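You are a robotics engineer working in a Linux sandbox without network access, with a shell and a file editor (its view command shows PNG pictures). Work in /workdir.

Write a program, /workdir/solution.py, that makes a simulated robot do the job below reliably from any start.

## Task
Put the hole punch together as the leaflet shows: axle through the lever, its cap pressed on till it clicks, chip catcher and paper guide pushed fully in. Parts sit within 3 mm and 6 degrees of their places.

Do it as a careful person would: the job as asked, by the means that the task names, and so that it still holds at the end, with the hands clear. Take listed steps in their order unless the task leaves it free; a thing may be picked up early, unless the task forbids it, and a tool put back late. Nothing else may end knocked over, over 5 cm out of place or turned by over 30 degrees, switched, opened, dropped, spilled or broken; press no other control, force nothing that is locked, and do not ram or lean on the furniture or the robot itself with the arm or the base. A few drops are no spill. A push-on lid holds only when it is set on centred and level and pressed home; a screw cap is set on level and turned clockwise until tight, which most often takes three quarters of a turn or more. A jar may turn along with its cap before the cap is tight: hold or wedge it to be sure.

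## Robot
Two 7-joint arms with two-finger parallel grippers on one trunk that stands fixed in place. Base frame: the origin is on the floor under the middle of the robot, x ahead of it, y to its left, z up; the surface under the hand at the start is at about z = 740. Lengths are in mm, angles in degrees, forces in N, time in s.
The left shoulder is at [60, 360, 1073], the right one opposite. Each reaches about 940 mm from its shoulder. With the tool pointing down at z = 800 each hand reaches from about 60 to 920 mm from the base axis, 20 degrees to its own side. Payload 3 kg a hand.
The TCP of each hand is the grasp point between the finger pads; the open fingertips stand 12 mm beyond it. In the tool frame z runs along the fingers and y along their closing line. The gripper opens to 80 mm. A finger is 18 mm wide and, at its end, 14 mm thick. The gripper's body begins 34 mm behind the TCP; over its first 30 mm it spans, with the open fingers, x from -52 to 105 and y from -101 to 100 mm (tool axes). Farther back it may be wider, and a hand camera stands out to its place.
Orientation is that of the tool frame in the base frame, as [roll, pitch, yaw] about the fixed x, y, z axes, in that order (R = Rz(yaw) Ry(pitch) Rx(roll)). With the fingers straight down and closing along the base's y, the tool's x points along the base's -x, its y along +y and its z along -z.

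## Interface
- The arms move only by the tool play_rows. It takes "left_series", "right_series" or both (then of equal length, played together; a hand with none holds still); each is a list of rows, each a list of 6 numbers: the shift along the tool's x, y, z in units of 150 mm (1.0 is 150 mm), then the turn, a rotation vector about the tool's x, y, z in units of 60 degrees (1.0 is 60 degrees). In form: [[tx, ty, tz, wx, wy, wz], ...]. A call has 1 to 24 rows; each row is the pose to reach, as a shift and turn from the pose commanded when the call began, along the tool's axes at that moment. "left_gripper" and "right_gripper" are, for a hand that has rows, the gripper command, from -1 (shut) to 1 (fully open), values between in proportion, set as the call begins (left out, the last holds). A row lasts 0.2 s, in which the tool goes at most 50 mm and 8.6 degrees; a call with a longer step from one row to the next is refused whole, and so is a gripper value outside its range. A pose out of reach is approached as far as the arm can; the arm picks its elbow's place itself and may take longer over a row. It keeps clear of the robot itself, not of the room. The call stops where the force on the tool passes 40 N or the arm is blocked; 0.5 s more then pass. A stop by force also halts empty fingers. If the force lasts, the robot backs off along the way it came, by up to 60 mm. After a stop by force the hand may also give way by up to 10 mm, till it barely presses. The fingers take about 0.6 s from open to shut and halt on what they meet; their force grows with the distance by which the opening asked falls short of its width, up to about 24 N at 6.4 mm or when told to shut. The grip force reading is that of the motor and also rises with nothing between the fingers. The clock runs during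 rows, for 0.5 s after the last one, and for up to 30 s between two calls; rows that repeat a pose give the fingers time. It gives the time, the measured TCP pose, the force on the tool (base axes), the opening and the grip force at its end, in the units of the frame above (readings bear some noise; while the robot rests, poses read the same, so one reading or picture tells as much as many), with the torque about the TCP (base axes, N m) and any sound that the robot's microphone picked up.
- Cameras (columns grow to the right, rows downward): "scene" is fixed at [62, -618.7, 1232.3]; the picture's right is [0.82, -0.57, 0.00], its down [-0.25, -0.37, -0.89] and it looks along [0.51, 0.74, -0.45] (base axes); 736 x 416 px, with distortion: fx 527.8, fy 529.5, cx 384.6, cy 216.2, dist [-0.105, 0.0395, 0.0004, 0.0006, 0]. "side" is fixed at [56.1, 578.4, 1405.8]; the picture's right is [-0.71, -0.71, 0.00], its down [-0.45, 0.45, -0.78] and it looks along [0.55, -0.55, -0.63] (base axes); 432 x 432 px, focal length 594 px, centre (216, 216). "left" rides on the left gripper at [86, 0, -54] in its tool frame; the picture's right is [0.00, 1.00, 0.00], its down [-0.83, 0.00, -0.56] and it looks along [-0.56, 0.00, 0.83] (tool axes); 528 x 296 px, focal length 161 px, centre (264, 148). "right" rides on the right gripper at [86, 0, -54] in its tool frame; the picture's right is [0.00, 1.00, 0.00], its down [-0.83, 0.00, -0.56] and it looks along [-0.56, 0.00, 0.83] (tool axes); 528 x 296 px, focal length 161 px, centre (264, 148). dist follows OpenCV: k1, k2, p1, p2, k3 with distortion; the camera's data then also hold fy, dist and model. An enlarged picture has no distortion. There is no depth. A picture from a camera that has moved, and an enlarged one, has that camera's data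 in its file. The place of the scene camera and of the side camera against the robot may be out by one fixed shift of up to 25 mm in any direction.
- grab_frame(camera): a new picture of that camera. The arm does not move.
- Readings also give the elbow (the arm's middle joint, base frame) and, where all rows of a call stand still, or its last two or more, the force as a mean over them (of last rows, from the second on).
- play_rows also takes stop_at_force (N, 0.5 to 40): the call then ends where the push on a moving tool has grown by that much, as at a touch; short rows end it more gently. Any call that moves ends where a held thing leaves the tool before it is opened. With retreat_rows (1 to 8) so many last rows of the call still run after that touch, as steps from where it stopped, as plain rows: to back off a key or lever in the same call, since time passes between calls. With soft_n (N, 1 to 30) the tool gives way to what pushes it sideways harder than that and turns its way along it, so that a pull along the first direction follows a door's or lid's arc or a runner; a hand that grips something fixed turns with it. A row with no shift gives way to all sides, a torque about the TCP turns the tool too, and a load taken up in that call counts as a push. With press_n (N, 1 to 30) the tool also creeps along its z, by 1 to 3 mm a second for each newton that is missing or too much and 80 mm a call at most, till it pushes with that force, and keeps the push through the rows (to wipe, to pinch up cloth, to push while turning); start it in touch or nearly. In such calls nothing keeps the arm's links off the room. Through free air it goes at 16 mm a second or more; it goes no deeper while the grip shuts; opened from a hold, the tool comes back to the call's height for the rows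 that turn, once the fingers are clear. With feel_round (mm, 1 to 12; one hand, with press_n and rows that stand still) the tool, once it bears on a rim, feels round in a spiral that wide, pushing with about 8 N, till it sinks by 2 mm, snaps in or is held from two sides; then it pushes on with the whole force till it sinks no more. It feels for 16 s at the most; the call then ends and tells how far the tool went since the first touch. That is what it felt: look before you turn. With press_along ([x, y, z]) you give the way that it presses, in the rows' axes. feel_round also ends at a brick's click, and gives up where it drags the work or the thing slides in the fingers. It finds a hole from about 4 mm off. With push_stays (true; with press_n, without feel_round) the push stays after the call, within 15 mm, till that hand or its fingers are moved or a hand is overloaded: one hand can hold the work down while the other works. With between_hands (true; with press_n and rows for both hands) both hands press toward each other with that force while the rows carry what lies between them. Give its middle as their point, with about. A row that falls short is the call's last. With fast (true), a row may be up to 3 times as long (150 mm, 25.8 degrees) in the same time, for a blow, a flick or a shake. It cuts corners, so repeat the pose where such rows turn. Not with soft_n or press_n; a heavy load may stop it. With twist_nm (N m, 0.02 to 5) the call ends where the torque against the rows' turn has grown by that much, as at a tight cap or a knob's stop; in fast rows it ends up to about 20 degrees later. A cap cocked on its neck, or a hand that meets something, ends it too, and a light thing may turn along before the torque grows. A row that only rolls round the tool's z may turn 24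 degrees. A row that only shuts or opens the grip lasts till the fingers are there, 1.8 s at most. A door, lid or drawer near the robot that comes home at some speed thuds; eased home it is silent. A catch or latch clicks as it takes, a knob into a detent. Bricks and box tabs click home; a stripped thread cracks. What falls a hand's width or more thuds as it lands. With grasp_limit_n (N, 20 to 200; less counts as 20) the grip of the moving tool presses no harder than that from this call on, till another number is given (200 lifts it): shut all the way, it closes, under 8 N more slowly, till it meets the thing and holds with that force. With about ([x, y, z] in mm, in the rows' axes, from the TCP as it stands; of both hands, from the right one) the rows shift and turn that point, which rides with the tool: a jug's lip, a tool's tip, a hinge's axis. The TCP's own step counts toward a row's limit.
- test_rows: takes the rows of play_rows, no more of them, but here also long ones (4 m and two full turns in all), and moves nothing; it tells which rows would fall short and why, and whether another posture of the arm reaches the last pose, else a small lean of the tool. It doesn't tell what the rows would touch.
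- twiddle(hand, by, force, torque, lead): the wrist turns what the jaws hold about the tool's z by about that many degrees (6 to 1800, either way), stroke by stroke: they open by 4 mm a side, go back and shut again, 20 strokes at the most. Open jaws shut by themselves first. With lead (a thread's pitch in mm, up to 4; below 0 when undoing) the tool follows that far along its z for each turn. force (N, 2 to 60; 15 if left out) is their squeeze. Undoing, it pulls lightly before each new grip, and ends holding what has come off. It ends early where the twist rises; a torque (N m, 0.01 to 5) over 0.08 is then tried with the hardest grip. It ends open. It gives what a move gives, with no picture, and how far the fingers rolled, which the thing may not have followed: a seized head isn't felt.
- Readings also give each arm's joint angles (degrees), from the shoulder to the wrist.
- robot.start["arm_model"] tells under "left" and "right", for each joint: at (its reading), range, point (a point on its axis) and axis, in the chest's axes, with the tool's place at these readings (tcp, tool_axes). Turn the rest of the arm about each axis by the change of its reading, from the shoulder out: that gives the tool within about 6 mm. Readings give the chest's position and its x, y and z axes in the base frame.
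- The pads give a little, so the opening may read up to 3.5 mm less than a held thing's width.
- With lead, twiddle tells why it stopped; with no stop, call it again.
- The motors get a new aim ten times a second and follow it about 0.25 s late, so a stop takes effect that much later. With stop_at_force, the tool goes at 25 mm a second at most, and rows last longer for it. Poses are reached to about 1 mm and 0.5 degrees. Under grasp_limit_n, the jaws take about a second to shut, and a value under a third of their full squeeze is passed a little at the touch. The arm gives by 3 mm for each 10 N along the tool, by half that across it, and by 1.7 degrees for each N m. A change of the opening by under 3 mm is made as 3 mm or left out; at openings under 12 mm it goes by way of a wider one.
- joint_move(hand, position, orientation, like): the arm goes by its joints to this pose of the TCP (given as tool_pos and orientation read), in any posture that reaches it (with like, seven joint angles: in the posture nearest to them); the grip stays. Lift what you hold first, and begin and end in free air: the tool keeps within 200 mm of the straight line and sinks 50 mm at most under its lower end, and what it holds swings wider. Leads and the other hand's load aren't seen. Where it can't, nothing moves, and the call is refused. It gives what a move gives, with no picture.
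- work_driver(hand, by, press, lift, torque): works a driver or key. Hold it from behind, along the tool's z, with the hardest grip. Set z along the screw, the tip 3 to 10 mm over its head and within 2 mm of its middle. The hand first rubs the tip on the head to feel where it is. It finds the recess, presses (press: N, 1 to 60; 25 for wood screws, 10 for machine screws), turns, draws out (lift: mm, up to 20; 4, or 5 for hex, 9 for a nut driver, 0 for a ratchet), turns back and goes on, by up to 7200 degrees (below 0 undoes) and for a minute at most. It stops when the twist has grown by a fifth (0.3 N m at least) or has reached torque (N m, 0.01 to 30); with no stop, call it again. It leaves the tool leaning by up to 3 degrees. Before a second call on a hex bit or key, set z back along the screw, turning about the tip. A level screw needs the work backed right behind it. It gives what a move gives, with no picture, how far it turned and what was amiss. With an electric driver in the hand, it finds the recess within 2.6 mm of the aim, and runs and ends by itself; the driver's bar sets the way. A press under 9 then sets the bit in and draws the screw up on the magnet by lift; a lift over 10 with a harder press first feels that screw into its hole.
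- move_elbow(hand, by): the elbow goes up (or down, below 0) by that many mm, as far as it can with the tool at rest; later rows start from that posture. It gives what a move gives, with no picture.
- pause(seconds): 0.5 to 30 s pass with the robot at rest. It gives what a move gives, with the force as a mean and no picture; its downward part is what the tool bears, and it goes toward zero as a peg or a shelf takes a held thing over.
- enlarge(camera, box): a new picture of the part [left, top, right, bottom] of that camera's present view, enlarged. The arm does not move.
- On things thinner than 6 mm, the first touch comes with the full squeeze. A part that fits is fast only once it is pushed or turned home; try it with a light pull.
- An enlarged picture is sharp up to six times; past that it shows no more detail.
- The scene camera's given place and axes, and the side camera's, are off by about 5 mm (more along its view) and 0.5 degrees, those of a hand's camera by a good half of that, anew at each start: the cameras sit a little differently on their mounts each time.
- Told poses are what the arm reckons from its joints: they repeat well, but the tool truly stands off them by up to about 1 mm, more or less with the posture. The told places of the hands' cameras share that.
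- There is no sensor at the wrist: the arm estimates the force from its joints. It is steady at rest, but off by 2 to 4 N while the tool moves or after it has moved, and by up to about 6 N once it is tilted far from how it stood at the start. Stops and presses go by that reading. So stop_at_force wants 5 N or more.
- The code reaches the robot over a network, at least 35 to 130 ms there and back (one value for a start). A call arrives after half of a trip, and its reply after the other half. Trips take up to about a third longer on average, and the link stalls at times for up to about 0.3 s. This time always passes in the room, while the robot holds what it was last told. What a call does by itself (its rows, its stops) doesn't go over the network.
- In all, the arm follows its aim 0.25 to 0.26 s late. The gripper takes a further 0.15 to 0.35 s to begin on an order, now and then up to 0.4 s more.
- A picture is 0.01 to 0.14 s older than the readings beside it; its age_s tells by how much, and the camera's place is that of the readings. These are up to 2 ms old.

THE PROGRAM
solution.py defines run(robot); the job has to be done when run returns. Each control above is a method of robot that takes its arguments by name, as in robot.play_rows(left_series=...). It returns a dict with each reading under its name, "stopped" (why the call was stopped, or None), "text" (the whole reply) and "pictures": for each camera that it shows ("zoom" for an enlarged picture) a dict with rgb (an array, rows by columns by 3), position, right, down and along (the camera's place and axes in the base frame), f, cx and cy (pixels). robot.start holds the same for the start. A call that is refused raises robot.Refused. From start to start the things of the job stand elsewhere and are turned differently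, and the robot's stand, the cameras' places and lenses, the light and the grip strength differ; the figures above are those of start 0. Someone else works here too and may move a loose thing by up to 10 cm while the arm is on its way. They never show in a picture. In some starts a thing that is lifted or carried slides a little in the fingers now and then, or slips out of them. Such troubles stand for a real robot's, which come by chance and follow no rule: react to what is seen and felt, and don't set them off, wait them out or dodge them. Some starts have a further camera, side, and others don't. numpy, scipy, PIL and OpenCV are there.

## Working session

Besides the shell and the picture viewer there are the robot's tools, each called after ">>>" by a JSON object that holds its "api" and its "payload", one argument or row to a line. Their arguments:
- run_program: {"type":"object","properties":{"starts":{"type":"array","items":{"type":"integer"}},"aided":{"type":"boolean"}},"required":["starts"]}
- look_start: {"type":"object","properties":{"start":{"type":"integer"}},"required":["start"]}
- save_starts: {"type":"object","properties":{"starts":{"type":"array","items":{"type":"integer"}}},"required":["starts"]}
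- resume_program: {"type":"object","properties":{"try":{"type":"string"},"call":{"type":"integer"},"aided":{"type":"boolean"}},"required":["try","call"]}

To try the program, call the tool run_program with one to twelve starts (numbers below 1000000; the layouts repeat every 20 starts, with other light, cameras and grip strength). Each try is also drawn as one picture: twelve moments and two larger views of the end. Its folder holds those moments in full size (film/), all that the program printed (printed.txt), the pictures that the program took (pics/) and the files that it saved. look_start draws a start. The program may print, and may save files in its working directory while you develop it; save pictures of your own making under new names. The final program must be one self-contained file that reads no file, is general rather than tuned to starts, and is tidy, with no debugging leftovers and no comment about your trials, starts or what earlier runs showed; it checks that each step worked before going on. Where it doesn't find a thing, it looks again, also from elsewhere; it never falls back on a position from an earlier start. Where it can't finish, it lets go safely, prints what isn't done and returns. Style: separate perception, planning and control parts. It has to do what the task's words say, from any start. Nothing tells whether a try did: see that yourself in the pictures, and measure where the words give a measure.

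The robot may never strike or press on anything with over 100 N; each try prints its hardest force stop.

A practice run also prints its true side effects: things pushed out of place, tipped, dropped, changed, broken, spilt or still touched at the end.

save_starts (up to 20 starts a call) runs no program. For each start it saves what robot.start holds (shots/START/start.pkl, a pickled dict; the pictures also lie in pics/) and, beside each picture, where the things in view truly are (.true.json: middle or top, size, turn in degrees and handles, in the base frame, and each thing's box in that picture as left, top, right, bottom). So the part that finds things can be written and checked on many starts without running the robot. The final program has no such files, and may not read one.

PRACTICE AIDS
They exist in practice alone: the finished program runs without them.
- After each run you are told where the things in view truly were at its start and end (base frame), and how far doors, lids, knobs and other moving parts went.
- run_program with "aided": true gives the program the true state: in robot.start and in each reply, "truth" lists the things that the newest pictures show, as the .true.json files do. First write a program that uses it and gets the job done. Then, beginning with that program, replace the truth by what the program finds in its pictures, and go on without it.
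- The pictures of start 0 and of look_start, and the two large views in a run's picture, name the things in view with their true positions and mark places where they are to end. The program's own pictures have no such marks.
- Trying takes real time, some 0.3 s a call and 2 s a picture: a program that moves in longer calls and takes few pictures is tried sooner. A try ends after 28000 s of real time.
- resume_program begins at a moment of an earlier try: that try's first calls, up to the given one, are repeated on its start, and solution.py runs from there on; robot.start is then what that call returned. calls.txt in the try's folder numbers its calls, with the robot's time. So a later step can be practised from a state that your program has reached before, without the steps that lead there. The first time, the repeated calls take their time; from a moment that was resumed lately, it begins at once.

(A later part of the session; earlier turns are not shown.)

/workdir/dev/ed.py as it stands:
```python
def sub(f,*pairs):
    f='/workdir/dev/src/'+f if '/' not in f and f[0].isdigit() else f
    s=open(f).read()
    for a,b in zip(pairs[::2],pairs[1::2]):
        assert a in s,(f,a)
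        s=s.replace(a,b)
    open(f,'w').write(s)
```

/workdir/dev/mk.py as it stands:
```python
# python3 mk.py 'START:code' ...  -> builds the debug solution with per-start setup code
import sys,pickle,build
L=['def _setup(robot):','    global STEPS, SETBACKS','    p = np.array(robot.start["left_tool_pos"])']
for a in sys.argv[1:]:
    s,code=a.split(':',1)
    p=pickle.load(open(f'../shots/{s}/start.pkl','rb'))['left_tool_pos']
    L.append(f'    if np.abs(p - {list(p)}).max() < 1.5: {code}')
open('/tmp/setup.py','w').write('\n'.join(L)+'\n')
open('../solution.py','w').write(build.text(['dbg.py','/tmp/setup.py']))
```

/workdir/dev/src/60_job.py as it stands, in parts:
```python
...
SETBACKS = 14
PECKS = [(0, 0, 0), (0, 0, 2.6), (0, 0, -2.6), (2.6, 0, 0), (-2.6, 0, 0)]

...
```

```bash
cd /workdir/dev; W=170 ./tf 031 384 | grep -v "shut\|touch"
```

```text
[389|11] inspect axle True [754.98 -41.47 765.66] axis [-0. -1. -0.] share 0.39
[389|12] plan axle right 1.3 [755 -115 773] lean11@90 yaw90 -> [738 60 834] lean11@90 yaw90 g[147.7 0. 7.] short 0
[407|38] measure dframe [-0.51 0.63 0.92 0.07 0.05 0.29] dload [1.11 -0.79 -2.26 -2.62 0.87 0.23] part [56.69 -81.03 78.84 0. -1. 0.01] 0.38
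[416|48] measure dframe [0.14 -0.16 -0.09 -0.02 0. -0.21] dload [-0. 0. -0. -0. -0. 0.] part [57.03 -66.82 79.32 0.01 -1. 0.] 0.37
[416|48] PECK [0.88 0.02 4.11]
[429|64] call right {'stop_at_force': 6} stopped: stopped in row 10 [] [739. -70.4 832.8] F [-0.2 -1.8 -1.2] Fo [2.3 0.4 -0.8] w 17.0
[430|65] PECK [-0.61 -0.03 -2.53]
[434|69] call right {'stop_at_force': 6} stopped: stopped in row 10 [] [738.2 -70.4 831.7] F [-1.5 -1.2 0.2] Fo [2.4 0. -0.9] w 17.0
[435|70] PECK [0.56 0.02 2.54]
[439|76] call right {'stop_at_force': 6} stopped: stopped in row 11 [] [739.1 -69.9 832.7] F [0.6 -0.7 0.] Fo [2.4 0.1 -1.] w 17.0
[440|77] PECK [0.01 -2.6 0.03]
[444|84] call right {'stop_at_force': 6} stopped: stopped in row 12 [] [738.1 -69.8 832.8] F [-1.2 -0.6 0.3] Fo [2.3 0.3 -0.9] w 17.0
[445|85] PECK [-0.03 2.6 -0.03]
[449|91] call right {'stop_at_force': 6} stopped: stopped in row 10 [] [738.7 -69.6 833.] F [-1.1 -1.5 0.6] Fo [2.2 -0.2 -0.9] w 17.0
[450|92] fed False [60.06 -66.43 79.34]
[450|92] NOT IN
[460|111] measure dframe [0.44 0.39 0.89 0.07 0.02 0.46] dload [-0.02 0.15 -0.43 -0.14 -1.43 -0.02] part [55.38 -78.9 81.77 -0.01 -1. -0.02] 0.33
[469|121] measure dframe [-0.03 -0.32 -0.04 -0.02 0.01 -0.11] dload [-0. 0. -0. 0. -0. 0.01] part [56.74 -66.28 79.64 0. -1. -0.] 0.40
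[482|136] call right {'stop_at_force': 6} stopped: None [] [740.1 -53. 832.5] F [-0.2 -0.6 -0.2] Fo [1. -1.3 -0.2] w 17.0
[482|136] fed True [57.42 -44.6 78.91]
[483|141] call right {'stop_at_force': 17} stopped: None [] [738. 57.1 833.3] F [-0.4 -0.4 -0.6] Fo [1.2 -1.4 -0.3] w 17.0
[484|148] call right {'stop_at_force': 18} stopped: stopped in row 20 [] [739.6 62.2 833.7] F [-0.3 -2.4 -0.5] Fo [1.1 -1.3 0.] w 17.0
[492|161] examine axle short 0.6 share 0.39 [0.64 -0. 0. 0. 0. 0.]
[496|167] inspect cap True [628.71 -118.51 761.28] axis [0.01 1. -0.] share 0.38
[496|168] plan cap left 0.9 [629 -115 769] lean0@-90 yaw-90 -> [737 212 835] lean0@-89 yaw-89 g[12.4 0. 8.] short 0
[516|197] measure dframe [-0.3 -0.99 0.63 -0.08 0.12 -0.05] dload [0.87 0.01 -1.64 -0.02 -0.08 -0.17] part [55.86 92.31 79.34 -0.01 1. 0.] 0.27
[528|212] call left {'stop_at_force': 12} stopped: None [] [736.6 217.1 833.7] F [1.6 1.3 0.1] Fo [0.6 -1.3 1.2] w 16.7
[528|212] fed True [56.7 68.36 78.05]
[529|213] call left {'stop_at_force': 17} stopped: None [] [736.7 217.1 834.5] F [1.6 1. -0.3] Fo [0.5 -1.4 1.1] w 16.7
[530|221] call left {'stop_at_force': 30} stopped: stopped in row 24 ['heard: snap'] [737.8 212. 834.6] F [1.5 2.5 0.2] Fo [-1.7 -5.3 1.4] w 16.7
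[540|239] examine cap short 0.1 share 0.46 [0.09 0. 0. 0. 0. 0.]
[546|251] inspect catcher True [465.62 92.42 753.2] axis [0.06 -1. -0.] share 0.39
[546|253] plan catcher right 1.3 [469 35 756] lean0@64 yaw93 -> [699 23 768] lean0@91 yaw91 g[123. 0. 16.] short 45
[565|286] measure dframe [-0.04 1.01 0.9 0.01 -0.09 0.19] dload [-0.67 0.01 0.34 0.38 0.09 0.17] part [15.8 -77.82 3.72 -0.01 -1. 0.01] 0.38
[574|297] measure dframe [-0.06 -0.51 0.16 -0.02 0.01 -0.07] dload [-0. 0. -0. 0. -0. 0.] part [15.03 -65.53 3.99 0. -1. -0.] 0.36
[574|297] PECK [-0.01 0.03 -4.]
[587|316] call right {'stop_at_force': 12} stopped: stopped in row 11 [] [702.1 -48. 768.6] F [-1.7 -2.3 1.5] Fo [1.7 0.3 -2.1] w 30.4
[588|317] PECK [0.06 0.01 -2.6]
[592|326] call right {'stop_at_force': 12} stopped: stopped in row 11 [] [700.9 -47.6 768.3] F [0.5 -1.7 1.6] Fo [1.3 -0.1 -1.9] w 30.4
[593|328] PECK [-0.1 -0.03 2.6]
[597|338] call right {'stop_at_force': 12} stopped: None [] [700.8 -31.7 769.3] F [-0.3 -0.3 -0.1] Fo [1.2 0. -2.2] w 30.4
[597|338] fed True [15.51 -44.82 4.1]
[598|343] call right {'stop_at_force': 15} stopped: None [] [699.1 22.9 769.5] F [0.2 -0.7 -0.9] Fo [1.2 -0.2 -2.] w 30.4
[609|359] examine catcher short 43.6 share 0.39 [43.6 -0. 0. 0. 0. 0.]
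[623|376] call right {'stop_at_force': 17} stopped: None [] [699.4 39.7 769.6] F [-0.4 -2.7 1.8] Fo [1.4 -1.2 0.1] w 0.0
[624|386] call right {'stop_at_force': 27} stopped: stopped in row 24 [] [703. 45.2 769.8] F [-1.5 -4.8 0.9] Fo [0.8 0. 0.2] w 0.0
[634|402] examine catcher short 0.1 share 0.43 [0.09 0. 0. 0. 0. 0.]
[635|404] straighten right q[40 -32 -41 135 -25 86 -14] d[-43 -17 17] gap 575
[641|415] inspect guide True [521.79 388.94 761.74] axis [0.88 0.48 -0.] share 0.40
[641|416] plan guide left 1.2 [579 421 765] lean0@-62 yaw-151 -> [637 243 769] lean0@-88 yaw-88 g[137.4 0. 17.] short 0
[655|503] MISS right [1.6 0.06 -2.22 -0.16 0.2 0.08] [-1.7 -0.4 1.2] q[22 55 17 56 22 71 85] d[7 -6 2] gap 118
[660|513] measure dframe [-0.25 -0.38 0.98 0.03 0.01 -0.07] dload [-1.33 0.04 -0.4 0.39 0.39 -0.61] part [-41.8 77.65 2.63 -0.01 1. 0.01] 0.32
[669|522] measure dframe [0.09 0.31 -0.09 -0.01 0.01 -0.04] dload [-0. -0. 0. -0. 0. 0.] part [-43.06 66.14 4.89 -0.01 1. -0.] 0.28
[669|522] PECK [-0.09 3.8 0.]
[678|543] call left {'stop_at_force': 12} stopped: stopped in row 14 [] [633.2 332.5 769.5] F [0.3 1.4 -0.5] Fo [-1.7 -2.7 1.2] w 21.4
[679|545] PECK [-0.02 0.01 -2.6]
[683|558] call left {'stop_at_force': 12} stopped: stopped in row 14 [] [634.2 331.5 769.3] F [0.7 1.3 -1.2] Fo [-2.2 -2.9 1.2] w 21.4
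[684|561] PECK [-0.01 0.01 2.6]
[688|576] call left {'stop_at_force': 12} stopped: stopped in row 16 [] [633.5 330.8 769.9] F [0.8 0.3 -0.9] Fo [-1.6 -3.5 1.] w 21.4
[689|579] PECK [0.09 2.6 0.01]
[693|599] call left {'stop_at_force': 12} stopped: stopped in row 17 [] [633.5 330. 768.8] F [0.2 0.8 -0.6] Fo [-1.3 -2.8 1.1] w 21.4
[694|601] PECK [-0.13 -2.6 -0.02]
[698|613] call left {'stop_at_force': 12} stopped: None [] [634.5 318.3 769.5] F [2.1 2.6 -0.5] Fo [-2.4 -1.5 1.6] w 21.4
[698|613] fed True [-43.16 45.17 4.59]
[699|621] call left {'stop_at_force': 17} stopped: None [] [636. 252. 769.1] F [0.2 8. 0.5] Fo [-2.4 -3.2 1.3] w 21.4
[700|638] call left {'stop_at_force': 27} stopped: stopped in row 24 [] [636.9 240.9 769.2] F [2.9 1.6 -0.4] Fo [-0.8 -3.8 0.8] w 21.4
[710|660] examine guide short -1.0 share 0.51 [-0.95 0. 0. 0. 0. 0.]
```

```bash
cd /workdir/dev; python3 - <<'EOF'
from ed import sub
sub('60_job.py','PECKS = [(0, 0, 0), (0, 0, 2.6), (0, 0, -2.6), (2.6, 0, 0), (-2.6, 0, 0)]','PECKS = [(0, 0, 0), (0, 0, 1.8), (0, 0, -1.8), (1.6, 0, 0), (-1.6, 0, 0)]')
EOF
python3 mk.py; export OMP_NUM_THREADS=1 OPENBLAS_NUM_THREADS=1; timeout 500 python3 mock.py 22 2>&1 | tail -3
```

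```text
[432|54]   touch right [586 -41 766] lean40@90 yaw-90 [0. 0. 0.] q[ -1  44  30 115  58  20  55] d[10 -9  5] gap 164
[434|55]   fed True [-43.4  44.5   4.4]
```

>>> {"api": "run_program", "payload": {
  "starts": [160,161,162,163,164,166,168,170,174,175,176,179]
}}

```text
start 160: the program ran to its end; ended at 1162 s after 604 calls; force stops 0; side effects: none; picture: runs/032_start160/film.png
truly, at the start (base frame, mm): return spring middle [458.0, 116.0, 750.0], turned 160.0 degrees; punch pin middle [652.0, 136.0, 754.0], turned 15.0 degrees; return spring middle [654.0, -55.0, 758.0], turned 86.0 degrees; punch pin middle [536.0, -152.0, 754.0], turned 166.0 degrees; punch lever middle [660.0, 236.0, 771.0], turned -180.0 degrees; lever axle middle [704.0, -142.0, 766.0], turned -180.0 degrees; chip catcher middle [424.0, -195.0, 758.0], turned -166.0 degrees; paper guide middle [475.0, 296.0, 763.0], turned 10.0 degrees; axle cap middle [579.0, -219.0, 761.0], turned 146.0 degrees; punch frame middle [630.0, 35.0, 795.0], turned -90.0 degrees; teal t-shirt middle [562.0, 477.0, 784.0], its own corners (two of the hem, then the upper outer ends) [[570.0, 383.0, 743.0], [544.0, 487.0, 742.0], [691.0, 396.0, 752.0], [503.0, 408.0, 741.0]], the middle of its top edge [594.0, 587.0, 744.0], 12% lying open; punch kit board middle [600.0, 35.0, 754.0], turned -90.0 degrees; hole punch leaflet middle [889.0, 3.0, 873.0], turned -87.0 degrees
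truly, at the end (base frame, mm): return spring middle [647.0, 75.0, 803.0], turned 142.0 degrees; punch pin middle [649.0, -4.0, 798.0], turned 107.0 degrees; return spring middle [649.0, -5.0, 803.0], turned 15.0 degrees; punch pin middle [648.0, 76.0, 798.0], turned 60.0 degrees; punch lever middle [626.0, 35.0, 837.0], turned -89.0 degrees; lever axle middle [690.0, 33.0, 826.0], turned -179.0 degrees; chip catcher middle [648.0, 24.0, 765.0], turned -89.0 degrees; paper guide middle [589.0, 77.0, 766.0], turned -89.0 degrees; axle cap middle [689.0, 107.0, 826.0], turned -179.0 degrees; teal t-shirt middle [562.0, 477.0, 784.0], its own corners (two of the hem, then the upper outer ends) [[570.0, 383.0, 743.0], [544.0, 487.0, 742.0], [691.0, 396.0, 752.0], [503.0, 408.0, 741.0]], the middle of its top edge [594.0, 587.0, 744.0], 12% lying open

start 161: the program ran to its end; ended at 1308 s after 653 calls; force stops 0; side effects: none; picture: runs/032_start161/film.png
truly, at the start (base frame, mm): return spring middle [583.0, 86.0, 758.0], turned 28.0 degrees; punch pin middle [737.0, 137.0, 754.0], turned -91.0 degrees; return spring middle [539.0, 73.0, 758.0], turned 50.0 degrees; punch pin middle [701.0, -182.0, 754.0], turned 180.0 degrees; punch lever middle [710.0, 237.0, 771.0], turned -180.0 degrees; lever axle middle [754.0, -141.0, 766.0], turned -180.0 degrees; chip catcher middle [612.0, -163.0, 761.0], turned -7.0 degrees; paper guide middle [540.0, 327.0, 762.0], turned -152.0 degrees; axle cap middle [629.0, -219.0, 761.0], turned 146.0 degrees; teal t-shirt middle [612.0, 477.0, 784.0], its own corners (two of the hem, then the upper outer ends) [[620.0, 383.0, 743.0], [594.0, 487.0, 742.0], [741.0, 397.0, 752.0], [553.0,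 408.0, 741.0]], the middle of its top edge [644.0, 587.0, 744.0], 12% lying open; punch frame middle [680.0, 35.0, 795.0], turned -90.0 degrees; punch kit board middle [650.0, 35.0, 754.0], turned -90.0 degrees
truly, at the end (base frame, mm): return spring middle [698.0, -4.0, 803.0], turned -134.0 degrees; punch pin middle [697.0, 76.0, 798.0], turned 67.0 degrees; return spring middle [698.0, 75.0, 803.0], turned -94.0 degrees; punch pin middle [698.0, -4.0, 798.0], turned 139.0 degrees; punch lever middle [676.0, 36.0, 837.0], turned -89.0 degrees; lever axle middle [739.0, 34.0, 826.0], turned -180.0 degrees; chip catcher middle [697.0, 25.0, 765.0], turned -90.0 degrees; paper guide middle [639.0, 78.0, 766.0], turned -90.0 degrees; axle cap middle [738.0, 108.0, 826.0], turned -180.0 degrees; teal t-shirt middle [612.0, 477.0, 784.0], its own corners (two of the hem, then the upper outer ends) [[620.0, 383.0, 743.0], [594.0, 487.0, 742.0], [741.0, 397.0, 752.0], [553.0, 408.0, 741.0]], the middle of its top edge [644.0, 587.0, 744.0], 12% lying open

start 162: the program ran to its end; ended at 1325 s after 630 calls; force stops 0; side effects: none; picture: runs/032_start162/film.png
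truly, at the start (base frame, mm): return spring middle [670.0, 130.0, 758.0], turned -89.0 degrees; punch pin middle [463.0, 33.0, 750.0], turned -117.0 degrees; return spring middle [590.0, 133.0, 758.0], turned 90.0 degrees; punch pin middle [435.0, -23.0, 746.0], turned -50.0 degrees; punch lever middle [660.0, 237.0, 771.0], turned -180.0 degrees; lever axle middle [704.0, -141.0, 766.0], turned -180.0 degrees; chip catcher middle [464.0, -140.0, 760.0], turned -100.0 degrees; paper guide middle [504.0, 306.0, 762.0], turned -28.0 degrees; axle cap middle [579.0, -219.0, 761.0], turned 146.0 degrees; punch frame middle [630.0, 35.0, 795.0], turned -90.0 degrees; punch kit board middle [600.0, 35.0, 754.0], turned -90.0 degrees; teal t-shirt middle [562.0, 477.0, 784.0], its own corners (two of the hem, then the upper outer ends) [[570.0, 383.0, 743.0], [544.0, 487.0, 742.0], [691.0, 397.0, 752.0], [503.0, 408.0, 741.0]], the middle of its top edge [594.0, 587.0, 744.0], 12% lying open; hole punch leaflet middle [887.0, -2.0, 873.0], turned -95.0 degrees
truly, at the end (base frame, mm): return spring middle [648.0, -1.0, 803.0], turned 1.0 degrees; punch pin middle [647.0, 78.0, 798.0], turned 52.0 degrees; return spring middle [648.0, 79.0, 803.0], turned 72.0 degrees; punch pin middle [649.0, -1.0, 798.0], turned 59.0 degrees; punch lever middle [626.0, 38.0, 837.0], turned -89.0 degrees; lever axle middle [689.0, 37.0, 826.0], turned -179.0 degrees; chip catcher middle [648.0, 27.0, 765.0], turned -89.0 degrees; paper guide middle [589.0, 80.0, 766.0], turned -89.0 degrees; axle cap middle [688.0, 110.0, 826.0], turned -180.0 degrees; teal t-shirt middle [561.0, 477.0, 782.0], its own corners (two of the hem, then the upper outer ends) [[570.0, 383.0, 743.0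], [544.0, 487.0, 742.0], [691.0, 397.0, 752.0], [503.0, 408.0, 741.0]], the middle of its top edge [594.0, 587.0, 744.0], 12% lying open
Setback: the spring is no longer there.

start 163: the program did not end by itself; ended at 27 s after 38 calls; force stops 0; side effects: none; picture: runs/032_start163/film.png
truly, at the start (base frame, mm): return spring middle [556.0, 13.0, 747.0], turned -90.0 degrees; punch pin middle [561.0, 152.0, 750.0], turned -80.0 degrees; return spring middle [594.0, 74.0, 758.0], turned 41.0 degrees; punch pin middle [538.0, -251.0, 746.0], turned 46.0 degrees; punch lever middle [733.0, 195.0, 760.0], turned -38.0 degrees; lever axle middle [804.0, -192.0, 766.0], turned -180.0 degrees; chip catcher middle [718.0, -376.0, 753.0], turned -25.0 degrees; paper guide middle [553.0, 252.0, 754.0], turned -112.0 degrees; axle cap middle [679.0, -269.0, 761.0], turned 146.0 degrees; teal t-shirt middle [662.0, 427.0, 784.0], its own corners (two of the hem, then the upper outer ends) [[670.0, 333.0, 743.0], [644.0, 437.0, 742.0], [791.0, 346.0, 752.0], [603.0, 358.0, 741.0]], the middle of its top edge [694.0, 537.0, 744.0], 12% lying open; punch kit board middle [700.0, -15.0, 754.0], turned -90.0 degrees; punch frame middle [730.0, -15.0, 795.0], turned -90.0 degrees
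truly, at the end (base frame, mm): return spring middle [556.0, 13.0, 747.0], turned -90.0 degrees; punch pin middle [561.0, 152.0, 750.0], turned -80.0 degrees; return spring middle [594.0, 74.0, 758.0], turned 41.0 degrees; punch pin middle [538.0, -251.0, 746.0], turned 46.0 degrees; punch lever middle [733.0, 195.0, 760.0], turned -38.0 degrees; lever axle middle [804.0, -192.0, 766.0], turned -180.0 degrees; chip catcher middle [718.0, -376.0, 753.0], turned -25.0 degrees; paper guide middle [553.0, 252.0, 754.0], turned -112.0 degrees; axle cap middle [679.0, -269.0, 761.0], turned 146.0 degrees; punch frame middle [730.0, -15.0, 795.0], turned -90.0 degrees; punch kit board middle [700.0, -15.0, 754.0], turned -90.0 degrees; teal t-shirt middle [662.0, 427.0, 784.0], its own corners (two of the hem, then the upper outer ends) [[670.0, 333.0, 743.0], [644.0, 437.0, 742.0], [791.0, 346.0, 752.0], [603.0, 358.0, 741.0]], the middle of its top edge [694.0, 537.0, 744.0], 12% lying open

start 164: the program ran to its end; ended at 1301 s after 646 calls; force stops 0; side effects: none; picture: runs/032_start164/film.png
truly, at the start (base frame, mm): return spring middle [529.0, -30.0, 758.0], turned -38.0 degrees; punch pin middle [713.0, -98.0, 754.0], turned -105.0 degrees; return spring middle [690.0, 87.0, 758.0], turned -172.0 degrees; punch pin middle [623.0, -316.0, 750.0], turned 3.0 degrees; punch lever middle [710.0, 186.0, 771.0], turned -180.0 degrees; lever axle middle [754.0, -192.0, 766.0], turned -180.0 degrees; chip catcher middle [503.0, -265.0, 757.0], turned 87.0 degrees; paper guide middle [504.0, 187.0, 761.0], turned -4.0 degrees; axle cap middle [629.0, -269.0, 761.0], turned 146.0 degrees; teal t-shirt middle [612.0, 427.0, 784.0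], its own corners (two of the hem, then the upper outer ends) [[620.0, 333.0, 743.0], [594.0, 437.0, 742.0], [741.0, 346.0, 752.0], [553.0, 358.0, 741.0]], the middle of its top edge [644.0, 537.0, 744.0], 12% lying open; punch kit board middle [650.0, -15.0, 754.0], turned -90.0 degrees; punch frame middle [680.0, -15.0, 795.0], turned -90.0 degrees
truly, at the end (base frame, mm): return spring middle [698.0, -53.0, 803.0], turned 69.0 degrees; punch pin middle [698.0, -52.0, 798.0], turned 120.0 degrees; return spring middle [698.0, 28.0, 803.0], turned -98.0 degrees; punch pin middle [698.0, 27.0, 798.0], turned 53.0 degrees; punch lever middle [677.0, -12.0, 837.0], turned -90.0 degrees; lever axle middle [740.0, -15.0, 826.0], turned 180.0 degrees; chip catcher middle [698.0, -24.0, 765.0], turned -90.0 degrees; paper guide middle [640.0, 30.0, 766.0], turned -90.0 degrees; axle cap middle [740.0, 59.0, 826.0], turned 180.0 degrees; teal t-shirt middle [612.0, 427.0, 784.0], its own corners (two of the hem, then the upper outer ends) [[620.0, 333.0, 743.0], [594.0, 437.0, 742.0], [741.0, 346.0, 752.0], [553.0, 358.0, 741.0]], the middle of its top edge [644.0, 537.0, 744.0], 12% lying open
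Setback: the spring is no longer there.

start 166: the program ran to its end; ended at 2414 s after 1059 calls; force stops 0; side effects: none; picture: runs/032_start166/film.png
truly, at the start (base frame, mm): return spring middle [797.0, 128.0, 747.0], turned 92.0 degrees; punch pin middle [515.0, 218.0, 751.0], turned 161.0 degrees; return spring middle [509.0, 153.0, 750.0], turned -175.0 degrees; punch pin middle [545.0, -154.0, 752.0], turned 129.0 degrees; punch lever middle [710.0, 337.0, 771.0], turned -180.0 degrees; lever axle middle [754.0, -41.0, 766.0], turned -180.0 degrees; chip catcher middle [465.0, 92.0, 753.0], turned -86.0 degrees; paper guide middle [522.0, 388.0, 762.0], turned -151.0 degrees; axle cap middle [629.0, -119.0, 761.0], turned 146.0 degrees; teal t-shirt middle [612.0, 577.0, 784.0], its own corners (two of the hem, then the upper outer ends) [[620.0, 483.0, 743.0], [594.0, 587.0, 742.0], [741.0, 497.0, 752.0], [553.0, 508.0, 741.0]], the middle of its top edge [644.0, 687.0, 744.0], 12% lying open; punch kit board middle [650.0, 135.0, 754.0], turned -90.0 degrees; punch frame middle [680.0, 135.0, 795.0], turned -90.0 degrees
truly, at the end (base frame, mm): return spring middle [698.0, 218.0, 803.0], turned 5.0 degrees; punch pin middle [701.0, 137.0, 798.0], turned 125.0 degrees; return spring middle [700.0, 137.0, 803.0], turned -171.0 degrees; punch pin middle [698.0, 217.0, 798.0], turned 144.0 degrees; punch lever middle [678.0, 178.0, 837.0], turned -89.0 degrees; lever axle middle [741.0, 176.0, 826.0], turned -179.0 degrees; chip catcher middle [700.0, 166.0, 765.0], turned -89.0 degrees; paper guide middle [560.0, 357.0, 756.0], turned -149.0 degrees; axle cap middle [739.0, 250.0, 826.0], turned -179.0 degrees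; teal t-shirt middle [612.0, 577.0, 783.0], its own corners (two of the hem, then the upper outer ends) [[620.0, 483.0, 743.0], [594.0, 587.0, 742.0], [741.0, 497.0, 752.0], [553.0, 508.0, 741.0]], the middle of its top edge [644.0, 687.0, 744.0], 12% lying open
Setback: the spring is not gripped.
Setback: the spring is not gripped.
Setback: no spring is to be found.
Setback: a move was stopped: stopped in row 9 (left hand): the held thing left the tool; the commanded pose is now the measured one.
Setback: a move was stopped: stopped in row 5 (left hand): the held thing left the tool; the commanded pose is now the measured one.
Not done: guide

start 168: the program ran to its end; ended at 1311 s after 648 calls; force stops 0; side effects: none; picture: runs/032_start168/film.png
truly, at the start (base frame, mm): return spring middle [660.0, 187.0, 758.0], turned -174.0 degrees; punch pin middle [468.0, 170.0, 751.0], turned 75.0 degrees; return spring middle [451.0, 234.0, 747.0], turned 92.0 degrees; punch pin middle [449.0, -99.0, 746.0], turned -54.0 degrees; punch lever middle [660.0, 287.0, 771.0], turned -180.0 degrees; lever axle middle [704.0, -91.0, 766.0], turned -180.0 degrees; chip catcher middle [374.0, -21.0, 753.0], turned -156.0 degrees; paper guide middle [520.0, 398.0, 754.0], turned 173.0 degrees; axle cap middle [579.0, -169.0, 761.0], turned 146.0 degrees; punch frame middle [630.0, 85.0, 795.0], turned -90.0 degrees; punch kit board middle [600.0, 85.0, 754.0], turned -90.0 degrees; teal t-shirt middle [562.0, 527.0, 784.0], its own corners (two of the hem, then the upper outer ends) [[570.0, 433.0, 743.0], [544.0, 537.0, 742.0], [691.0, 447.0, 752.0], [503.0, 458.0, 741.0]], the middle of its top edge [594.0, 637.0, 744.0], 12% lying open
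truly, at the end (base frame, mm): return spring middle [649.0, 45.0, 803.0], turned -65.0 degrees; punch pin middle [648.0, 126.0, 798.0], turned 74.0 degrees; return spring middle [647.0, 125.0, 803.0], turned 95.0 degrees; punch pin middle [649.0, 46.0, 798.0], turned 138.0 degrees; punch lever middle [626.0, 85.0, 837.0], turned -89.0 degrees; lever axle middle [689.0, 84.0, 826.0], turned -179.0 degrees; chip catcher middle [648.0, 74.0, 765.0], turned -89.0 degrees; paper guide middle [589.0, 127.0, 766.0], turned -89.0 degrees; axle cap middle [688.0, 157.0, 826.0], turned -179.0 degrees; teal t-shirt middle [562.0, 527.0, 784.0], its own corners (two of the hem, then the upper outer ends) [[570.0, 433.0, 743.0], [544.0, 537.0, 742.0], [691.0, 447.0, 752.0], [503.0, 458.0, 741.0]], the middle of its top edge [594.0, 637.0, 744.0], 12% lying open

start 170: the program ran to its end; ended at 1158 s after 608 calls; force stops 0; side effects: none; picture: runs/032_start170/film.png
truly, at the start (base frame, mm): return spring middle [721.0, 71.0, 758.0], turned 11.0 degrees; punch pin middle [771.0, -297.0, 754.0], turned -100.0 degrees; return spring middle [646.0, 142.0, 758.0], turned -81.0 degrees; punch pin middle [684.0, -144.0, 754.0], turned 57.0 degrees; punch lever middle [760.0, 186.0, 771.0], turned -180.0 degrees; lever axle middle [804.0, -192.0, 766.0], turned -180.0 degrees; chip catcher middle [447.0, -43.0, 753.0], turned -89.0 degrees; paper guide middle [607.0, 228.0, 762.0], turned 144.0 degrees; axle cap middle [679.0, -269.0, 761.0], turned 146.0 degrees; teal t-shirt middle [662.0, 427.0, 784.0], its own corners (two of the hem, then the upper outer ends) [[670.0, 333.0, 743.0], [644.0, 437.0, 742.0], [791.0, 346.0, 752.0], [603.0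, 358.0, 741.0]], the middle of its top edge [694.0, 537.0, 744.0], 12% lying open; punch frame middle [730.0, -15.0, 795.0], turned -90.0 degrees
truly, at the end (base frame, mm): return spring middle [749.0, -54.0, 803.0], turned 82.0 degrees; punch pin middle [748.0, 26.0, 798.0], turned 43.0 degrees; return spring middle [747.0, 26.0, 803.0], turned -114.0 degrees; punch pin middle [749.0, -54.0, 798.0], turned 83.0 degrees; punch lever middle [727.0, -15.0, 837.0], turned -90.0 degrees; lever axle middle [790.0, -16.0, 826.0], turned -180.0 degrees; chip catcher middle [748.0, -26.0, 765.0], turned -90.0 degrees; paper guide middle [690.0, 28.0, 766.0], turned -90.0 degrees; axle cap middle [789.0, 57.0, 826.0], turned -180.0 degrees; teal t-shirt middle [662.0, 427.0, 784.0], its own corners (two of the hem, then the upper outer ends) [[670.0, 333.0, 743.0], [644.0, 437.0, 742.0], [791.0, 346.0, 752.0], [603.0, 358.0, 741.0]], the middle of its top edge [694.0, 537.0, 744.0], 12% lying open

start 174: the program ran to its end; ended at 1765 s after 973 calls; force stops 0; side effects: none; picture: runs/032_start174/film.png
truly, at the start (base frame, mm): return spring middle [547.0, 285.0, 758.0], turned -74.0 degrees; punch pin middle [500.0, 115.0, 772.0], turned -90.0 degrees; return spring middle [515.0, 206.0, 758.0], turned 39.0 degrees; punch pin middle [585.0, -87.0, 754.0], turned -80.0 degrees; punch lever middle [660.0, 337.0, 771.0], turned -180.0 degrees; lever axle middle [704.0, -41.0, 766.0], turned -180.0 degrees; chip catcher middle [564.0, -225.0, 753.0], turned 81.0 degrees; paper guide middle [486.0, 413.0, 762.0], turned -172.0 degrees; axle cap middle [579.0, -119.0, 761.0], turned 146.0 degrees; teal t-shirt middle [562.0, 577.0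, 784.0], its own corners (two of the hem, then the upper outer ends) [[570.0, 483.0, 743.0], [544.0, 587.0, 742.0], [691.0, 497.0, 752.0], [503.0, 508.0, 741.0]], the middle of its top edge [594.0, 687.0, 744.0], 12% lying open; punch frame middle [630.0, 135.0, 795.0], turned -90.0 degrees; punch kit board middle [600.0, 135.0, 754.0], turned -90.0 degrees
truly, at the end (base frame, mm): return spring middle [646.0, 175.0, 803.0], turned -148.0 degrees; punch pin middle [546.0, 106.0, 766.0], turned -103.0 degrees; return spring middle [644.0, 95.0, 803.0], turned 93.0 degrees; punch pin middle [646.0, 175.0, 799.0], turned 42.0 degrees; punch lever middle [660.0, 337.0, 771.0], turned -180.0 degrees; lever axle middle [704.0, -41.0, 766.0], turned -180.0 degrees; chip catcher middle [564.0, -225.0, 753.0], turned 81.0 degrees; paper guide middle [486.0, 413.0, 762.0], turned -172.0 degrees; axle cap middle [579.0, -119.0, 761.0], turned 146.0 degrees; teal t-shirt middle [562.0, 577.0, 784.0], its own corners (two of the hem, then the upper outer ends) [[570.0, 483.0, 743.0], [544.0, 587.0, 742.0], [691.0, 497.0, 752.0], [503.0, 508.0, 741.0]], the middle of its top edge [594.0, 687.0, 744.0], 12% lying open
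Setback: a move was stopped: stopped in row 6 (right hand): the held thing left the tool; the commanded pose is now the measured one.
Setback: no pin is to be found.
Setback: no pin is to be found.
Setback: no pin is to be found.
Setback: no pin is to be found.
Not done: pin, lever, axle, cap, catcher, guide

start 175: the program ran to its end; ended at 1442 s after 763 calls; force stops 0; side effects: none; picture: runs/032_start175/film.png
truly, at the start (base frame, mm): return spring middle [608.0, 272.0, 758.0], turned -78.0 degrees; punch pin middle [648.0, 219.0, 756.0], turned -158.0 degrees; return spring middle [541.0, 245.0, 758.0], turned 83.0 degrees; punch pin middle [617.0, -209.0, 746.0], turned 175.0 degrees; punch lever middle [643.0, 380.0, 760.0], turned 92.0 degrees; lever axle middle [704.0, -42.0, 766.0], turned -180.0 degrees; chip catcher middle [430.0, 3.0, 758.0], turned -31.0 degrees; paper guide middle [453.0, 337.0, 760.0], turned 58.0 degrees; axle cap middle [579.0, -119.0, 761.0], turned 146.0 degrees; teal t-shirt middle [562.0, 577.0, 784.0], its own corners (two of the hem, then the upper outer ends) [[570.0, 483.0, 743.0], [544.0, 587.0, 742.0], [691.0, 496.0, 752.0], [503.0, 508.0, 741.0]], the middle of its top edge [594.0, 687.0, 744.0], 12% lying open; punch frame middle [630.0, 135.0, 795.0], turned -90.0 degrees; punch kit board middle [600.0, 135.0, 754.0], turned -90.0 degrees; hole punch leaflet middle [893.0, 146.0, 873.0], turned -96.0 degrees
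truly, at the end (base frame, mm): return spring middle [647.0, 177.0, 803.0], turned -131.0 degrees; punch pin middle [647.0, 176.0, 798.0], turned 86.0 degrees; return spring middle [647.0, 97.0, 803.0], turned 67.0 degrees; punch pin middle [647.0, 97.0, 798.0], turned 115.0 degrees; punch lever middle [625.0, 136.0, 837.0], turned -89.0 degrees; lever axle middle [689.0, 134.0, 826.0], turned -180.0 degrees; chip catcher middle [647.0, 125.0, 765.0], turned -90.0 degrees; paper guide middle [588.0, 178.0, 766.0], turned -90.0 degrees; axle cap middle [688.0, 208.0, 826.0], turned -180.0 degrees; teal t-shirt middle [562.0, 577.0, 784.0], its own corners (two of the hem, then the upper outer ends) [[570.0, 483.0, 743.0], [544.0, 587.0, 742.0], [691.0, 496.0, 752.0], [503.0, 508.0, 741.0]], the middle of its top edge [594.0, 687.0, 744.0], 12% lying open
Setback: the spring is no longer there.
Setback: the pin does not go in.

start 176: the program ran to its end; ended at 1425 s after 719 calls; force stops 0; side effects: none; picture: runs/032_start176/film.png
truly, at the start (base frame, mm): return spring middle [577.0, 119.0, 758.0], turned 161.0 degrees; punch pin middle [567.0, 159.0, 754.0], turned 93.0 degrees; return spring middle [615.0, 165.0, 758.0], turned -81.0 degrees; punch pin middle [661.0, -149.0, 754.0], turned 128.0 degrees; punch lever middle [718.0, 218.0, 771.0], turned -21.0 degrees; lever axle middle [754.0, -141.0, 766.0], turned -180.0 degrees; chip catcher middle [533.0, -277.0, 758.0], turned 146.0 degrees; paper guide middle [533.0, 299.0, 762.0], turned 103.0 degrees; axle cap middle [629.0, -219.0, 761.0], turned 146.0 degrees; teal t-shirt middle [612.0, 477.0, 784.0], its own corners (two of the hem, then the upper outer ends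) [[620.0, 383.0, 743.0], [594.0, 487.0, 742.0], [741.0, 397.0, 752.0], [553.0, 408.0, 741.0]], the middle of its top edge [644.0, 587.0, 744.0], 12% lying open; punch frame middle [680.0, 35.0, 795.0], turned -90.0 degrees; punch kit board middle [650.0, 35.0, 754.0], turned -90.0 degrees
truly, at the end (base frame, mm): return spring middle [699.0, -3.0, 803.0], turned -39.0 degrees; punch pin middle [699.0, -3.0, 798.0], turned 113.0 degrees; return spring middle [698.0, 76.0, 803.0], turned -114.0 degrees; punch pin middle [697.0, 77.0, 798.0], turned 66.0 degrees; punch lever middle [676.0, 37.0, 837.0], turned -89.0 degrees; lever axle middle [739.0, 35.0, 826.0], turned -179.0 degrees; chip catcher middle [698.0, 25.0, 765.0], turned -89.0 degrees; paper guide middle [639.0, 78.0, 766.0], turned -89.0 degrees; axle cap middle [738.0, 109.0, 826.0], turned -179.0 degrees; teal t-shirt middle [612.0, 477.0, 784.0], its own corners (two of the hem, then the upper outer ends) [[620.0, 383.0, 743.0], [594.0, 487.0, 742.0], [741.0, 397.0, 752.0], [553.0, 408.0, 741.0]], the middle of its top edge [644.0, 587.0, 744.0], 12% lying open
Setback: the arm does not get home.
Setback: the arm does not get home.

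start 179: the program did not end by itself; ended at 811 s after 451 calls; force stops 0; side effects: none; picture: runs/032_start179/film.png
truly, at the start (base frame, mm): return spring middle [668.0, 183.0, 758.0], turned 9.0 degrees; punch pin middle [759.0, -224.0, 754.0], turned 20.0 degrees; return spring middle [559.0, 72.0, 750.0], turned 170.0 degrees; punch pin middle [718.0, -114.0, 754.0], turned 111.0 degrees; punch lever middle [760.0, 236.0, 771.0], turned -180.0 degrees; lever axle middle [804.0, -142.0, 766.0], turned -180.0 degrees; chip catcher middle [535.0, -272.0, 753.0], turned 148.0 degrees; paper guide middle [592.0, 250.0, 762.0], turned 162.0 degrees; axle cap middle [679.0, -219.0, 761.0], turned 146.0 degrees; punch kit board middle [700.0, 35.0, 754.0], turned -90.0 degrees; punch frame middle [730.0, 35.0, 795.0], turned -90.0 degrees
truly, at the end (base frame, mm): return spring middle [746.0, 76.0, 803.0], turned -172.0 degrees; punch pin middle [748.0, -4.0, 798.0], turned 61.0 degrees; return spring middle [748.0, -4.0, 803.0], turned 156.0 degrees; punch pin middle [747.0, 76.0, 798.0], turned 66.0 degrees; punch lever middle [725.0, 36.0, 837.0], turned -89.0 degrees; lever axle middle [789.0, 34.0, 826.0], turned -179.0 degrees; chip catcher middle [535.0, -272.0, 753.0], turned 148.0 degrees; paper guide middle [592.0, 251.0, 762.0], turned 162.0 degrees; axle cap middle [788.0, 108.0, 826.0], turned -179.0 degrees; punch kit board middle [700.0, 35.0, 754.0], turned -90.0 degrees; teal t-shirt middle [662.0, 477.0, 784.0], its own corners (two of the hem, then the upper outer ends) [[670.0, 383.0, 743.0], [644.0, 487.0, 742.0], [791.0, 396.0, 752.0], [603.0, 408.0, 741.0]], the middle of its top edge [694.0, 587.0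, 744.0], 12% lying open; punch frame middle [732.0, 36.0, 795.0], turned -89.0 degrees
```

```bash
cd /workdir/dev; for s in 163 179; do echo == $s; cat ../runs/032_start$s/printed.txt | tail -5; tail -4 ../runs/032_start$s/trace.txt | cut -c1-250; tail -3 ../runs/032_start$s/calls.txt | cut -c1-200; ls -la --time-style=full-iso ../runs/032_start$s | head -8; done; df -h /workdir | tail -1; free -m; du -sh ../runs
```

```text
== 163
[0|0] cwd /workdir/runs/032_start163 [551.9, 222.1, 1052.1]
[8|6] mount left [-0.55 -0.86  4.36  0.05  0.08  0.06]
[16|13] mount right [-1.82  2.38 -4.83  0.04  0.05  0.14]
[38|39]   share frame 0.48 2222 [731.29 -14.79 748.2    0.01   0.02  -0.1 ]
36 27.0 s enlarge
37 27.0 s enlarge
38 27.1 s enlarge
total 5796
drwxr-xr-x  4 agent agent    4096 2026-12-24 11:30:24.434546547 +0000 .
drwxr-xr-x 90 agent agent    4096 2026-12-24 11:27:24.718537955 +0000 ..
-rw-r--r--  1 agent agent     715 1970-01-01 00:00:00.000000000 +0000 calls.txt
drwxr-xr-x  2 agent agent    4096 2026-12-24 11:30:24.014546527 +0000 film
-rw-r--r--  1 agent agent  871753 1970-01-01 00:00:00.000000000 +0000 film.png
drwxr-xr-x  2 agent agent    4096 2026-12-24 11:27:10.538180225 +0000 pics
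-rw-r--r--  1 agent agent       0 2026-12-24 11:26:42.785120160 +0000 printed.txt
== 179
[445|1089]   share cap 0.47 85 [788.52  96.83 827.27  -0.37   0.27  91.11]
[445|1089] examine cap short 0.2 share 0.47 [0.16 0.   0.   0.   0.   0.  ]
[447|1098]   face right [ 501 -243  892] lean13@-40 yaw-40 q[-79 -11  98 151   0  21  60] d[ 94  27 -20] gap 406
[450|1106]   face right [ 543 -275  899] lean2@-28 yaw160 q[-126   -8  137  140    8   32 -156] d[137  11  -8] gap 449
449 808.0 s play_rows
450 810.8 s play_rows
451 810.9 s enlarge
total 61784
drwxr-xr-x  4 agent agent    4096 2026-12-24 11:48:06.802597335 +0000 .
drwxr-xr-x 90 agent agent    4096 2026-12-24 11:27:24.718537955 +0000 ..
-rw-r--r--  1 agent agent   54801 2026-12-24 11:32:30.725749471 +0000 c086_spring.pkl
-rw-r--r--  1 agent agent   54801 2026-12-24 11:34:22.775088977 +0000 c135_spring.pkl
-rw-r--r--  1 agent agent   54801 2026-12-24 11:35:56.570033572 +0000 c191_pin.pkl
-rw-r--r--  1 agent agent   54801 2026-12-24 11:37:27.482514452 +0000 c246_pin.pkl
-rw-r--r--  1 agent agent   54801 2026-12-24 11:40:03.288063280 +0000 c334_lever.pkl
/dev/vda        252G  9.6G   72G  12% /
               total        used        free      shared  buff/cache   available
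Mem:            3984         384        2827          13        1016        3600
Swap:              0           0           0
7.9G	../runs
```

```bash
cd /workdir/dev; W=170 ./tf 032_start174 170 480 | grep -v "touch" | head -70
```

```text
[172|511] shut right 15.4 21.8
[175|515] call right {} stopped: stopped in row 6 ( [] [563.2 106.8 845.5] F [-1.5 -1.4 1.1] Fo [1.9 -0.9 -0.9] w 0.0
[175|515] SETBACK a move was stopped: stopped in row 6 (right hand): the held thing left the tool; the commanded pose is now the measured one
[194|579] survey [630.29 135.41 747.91 0. 0. 0.07] lever[660 336 769] 0.56 catcher[564 -226 753] 0.40 guide[486 413 762] 0.46 axle[705 -41 766] 0.38 pin[522 3 754] 0.49 p
[200|606] examine spring short 0.0 share 0.44 [0. 0. 0. 0. 0. 0.]
[206|619] examine spring short 0.0 share 0.45 [0. 0. 0. 0. 0. 0.]
[213|635] inspect pin True [522.06 3.54 753.8] axis [0.27 0.95 0.13] share 0.50
[213|638] plan pin right 2.9 [527 23 765] lean26@-106 yaw74 -> [638 180 819] lean56@-36 yaw-36 g[45.1 0. 8.] short 0
[221|650] shut right 15.0 21.7
[231|677] measure dframe [-0.13 0.5 0.47 -0.03 -0. -0.04] dload [-0.08 0.04 -0.58 -0.05 -0. -0.02] part [14.21 40.51 81.15 0. -0. 1.] 0.49
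[239|686] measure dframe [-0.1 0.09 0.34 0.01 0.01 -0.07] dload [0. -0. 0. -0. -0. 0.] part [15.17 40.65 68.53 -0. -0.01 1.] 0.44
[247|697] measure dframe [0.16 0.05 0.26 0. 0.01 -0.03] dload [0. -0. 0. 0. -0. -0.] part [15.38 40.31 49.5 -0. 0. 1.] 0.45
[255|707] measure dframe [0.01 -0.09 -0.02 0. -0.01 -0.07] dload [0. 0. 0. -0. 0. -0.] part [15.5 39.59 26.77 0. 0. 1.] 0.26
[264|725] examine pin short 0.0 share 0.50 [0. 0. 0. 0. 0. 0.]
[269|738] inspect pin False [541.14 105.61 770.09] axis [0.94 -0.02 0.33] share 0.21
[287|794] survey [630.39 135.47 747.91 0. 0. 0.02] lever[660 336 769] 0.55 catcher[563 -225 753] 0.38 guide[486 413 762] 0.46 axle[705 -41 766] 0.39 cap[578 -118 762] 0.4
[294|826] SETBACK the pin is not on its seat
[294|826] examine pin short 0.0 share 0.09 [-5.74 0.19 -0.39 -0. 0.48 -0.11]
[300|843] search_at [650.67 40.5 747.91] []
[306|856] search_at [605.51 125.41 768.91] []
[311|863] search_at [605.47 145.41 768.91] []
[317|872] search_at [740.54 110.66 747.91] []
[323|882] search_at [650.31 230.5 747.91] []
[328|888] search_at [740.44 160.66 747.91] []
[334|896] search_at [490.03 -44.76 747.91] []
[340|910] search_at [489.83 135.24 747.91] []
[346|920] search_at [670.03 -44.56 747.91] []
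[352|928] search_at [669.83 135.44 747.91] []
[358|935] search_at [310.03 -44.97 747.91] []
[363|941] search_at [490.24 -224.76 747.91] []
[369|949] search_at [309.83 135.03 747.91] []
[375|957] search_at [670.24 -224.56 747.91] []
[380|963] search_at [310.24 -224.97 747.91] []
[386|972] search_at [489.62 315.24 747.91] []
[392|981] search_at [669.62 315.44 747.91] []
[398|990] search_at [309.62 315.03 747.91] []
[403|996] search_at [489.42 495.24 747.91] []
[408|1002] search_at [669.42 495.44 747.91] []
[413|1008] search_at [309.42 495.03 747.91] []
[413|1008] SETBACK no pin is to be found
[432|1054] survey [630.41 135.32 747.91 0. 0. 0.05] lever[660 336 769] 0.56 catcher[563 -226 753] 0.39 guide[486 413 762] 0.46 axle[705 -41 766] 0.39 pin[542 105 770] 0.3
[438|1210] examine spring short 0.0 share 0.47 [0. 0. 0. 0. 0. 0.]
[443|1224] examine spring short 0.0 share 0.50 [0. 0. 0. 0. 0. 0.]
[449|1246] examine pin short 0.0 share 0.49 [0. 0. 0. 0. 0. 0.]
[455|1268] inspect pin False [542.56 106.95 767.19] axis [0.81 -0.09 0.58] share 0.23
[473|1321] survey [629.96 135.3 747.91 0. 0. 0.03] lever[660 336 769] 0.57 catcher[563 -226 753] 0.41 guide[485 413 762] 0.45 axle[705 -41 766] 0.42 cap[578 -119 763] 0.4
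[480|1362] SETBACK the pin is not on its seat
[480|1362] examine pin short 0.0 share 0.11 [-5.74 0.12 -0.33 -0. 0.49 -0.06]
```

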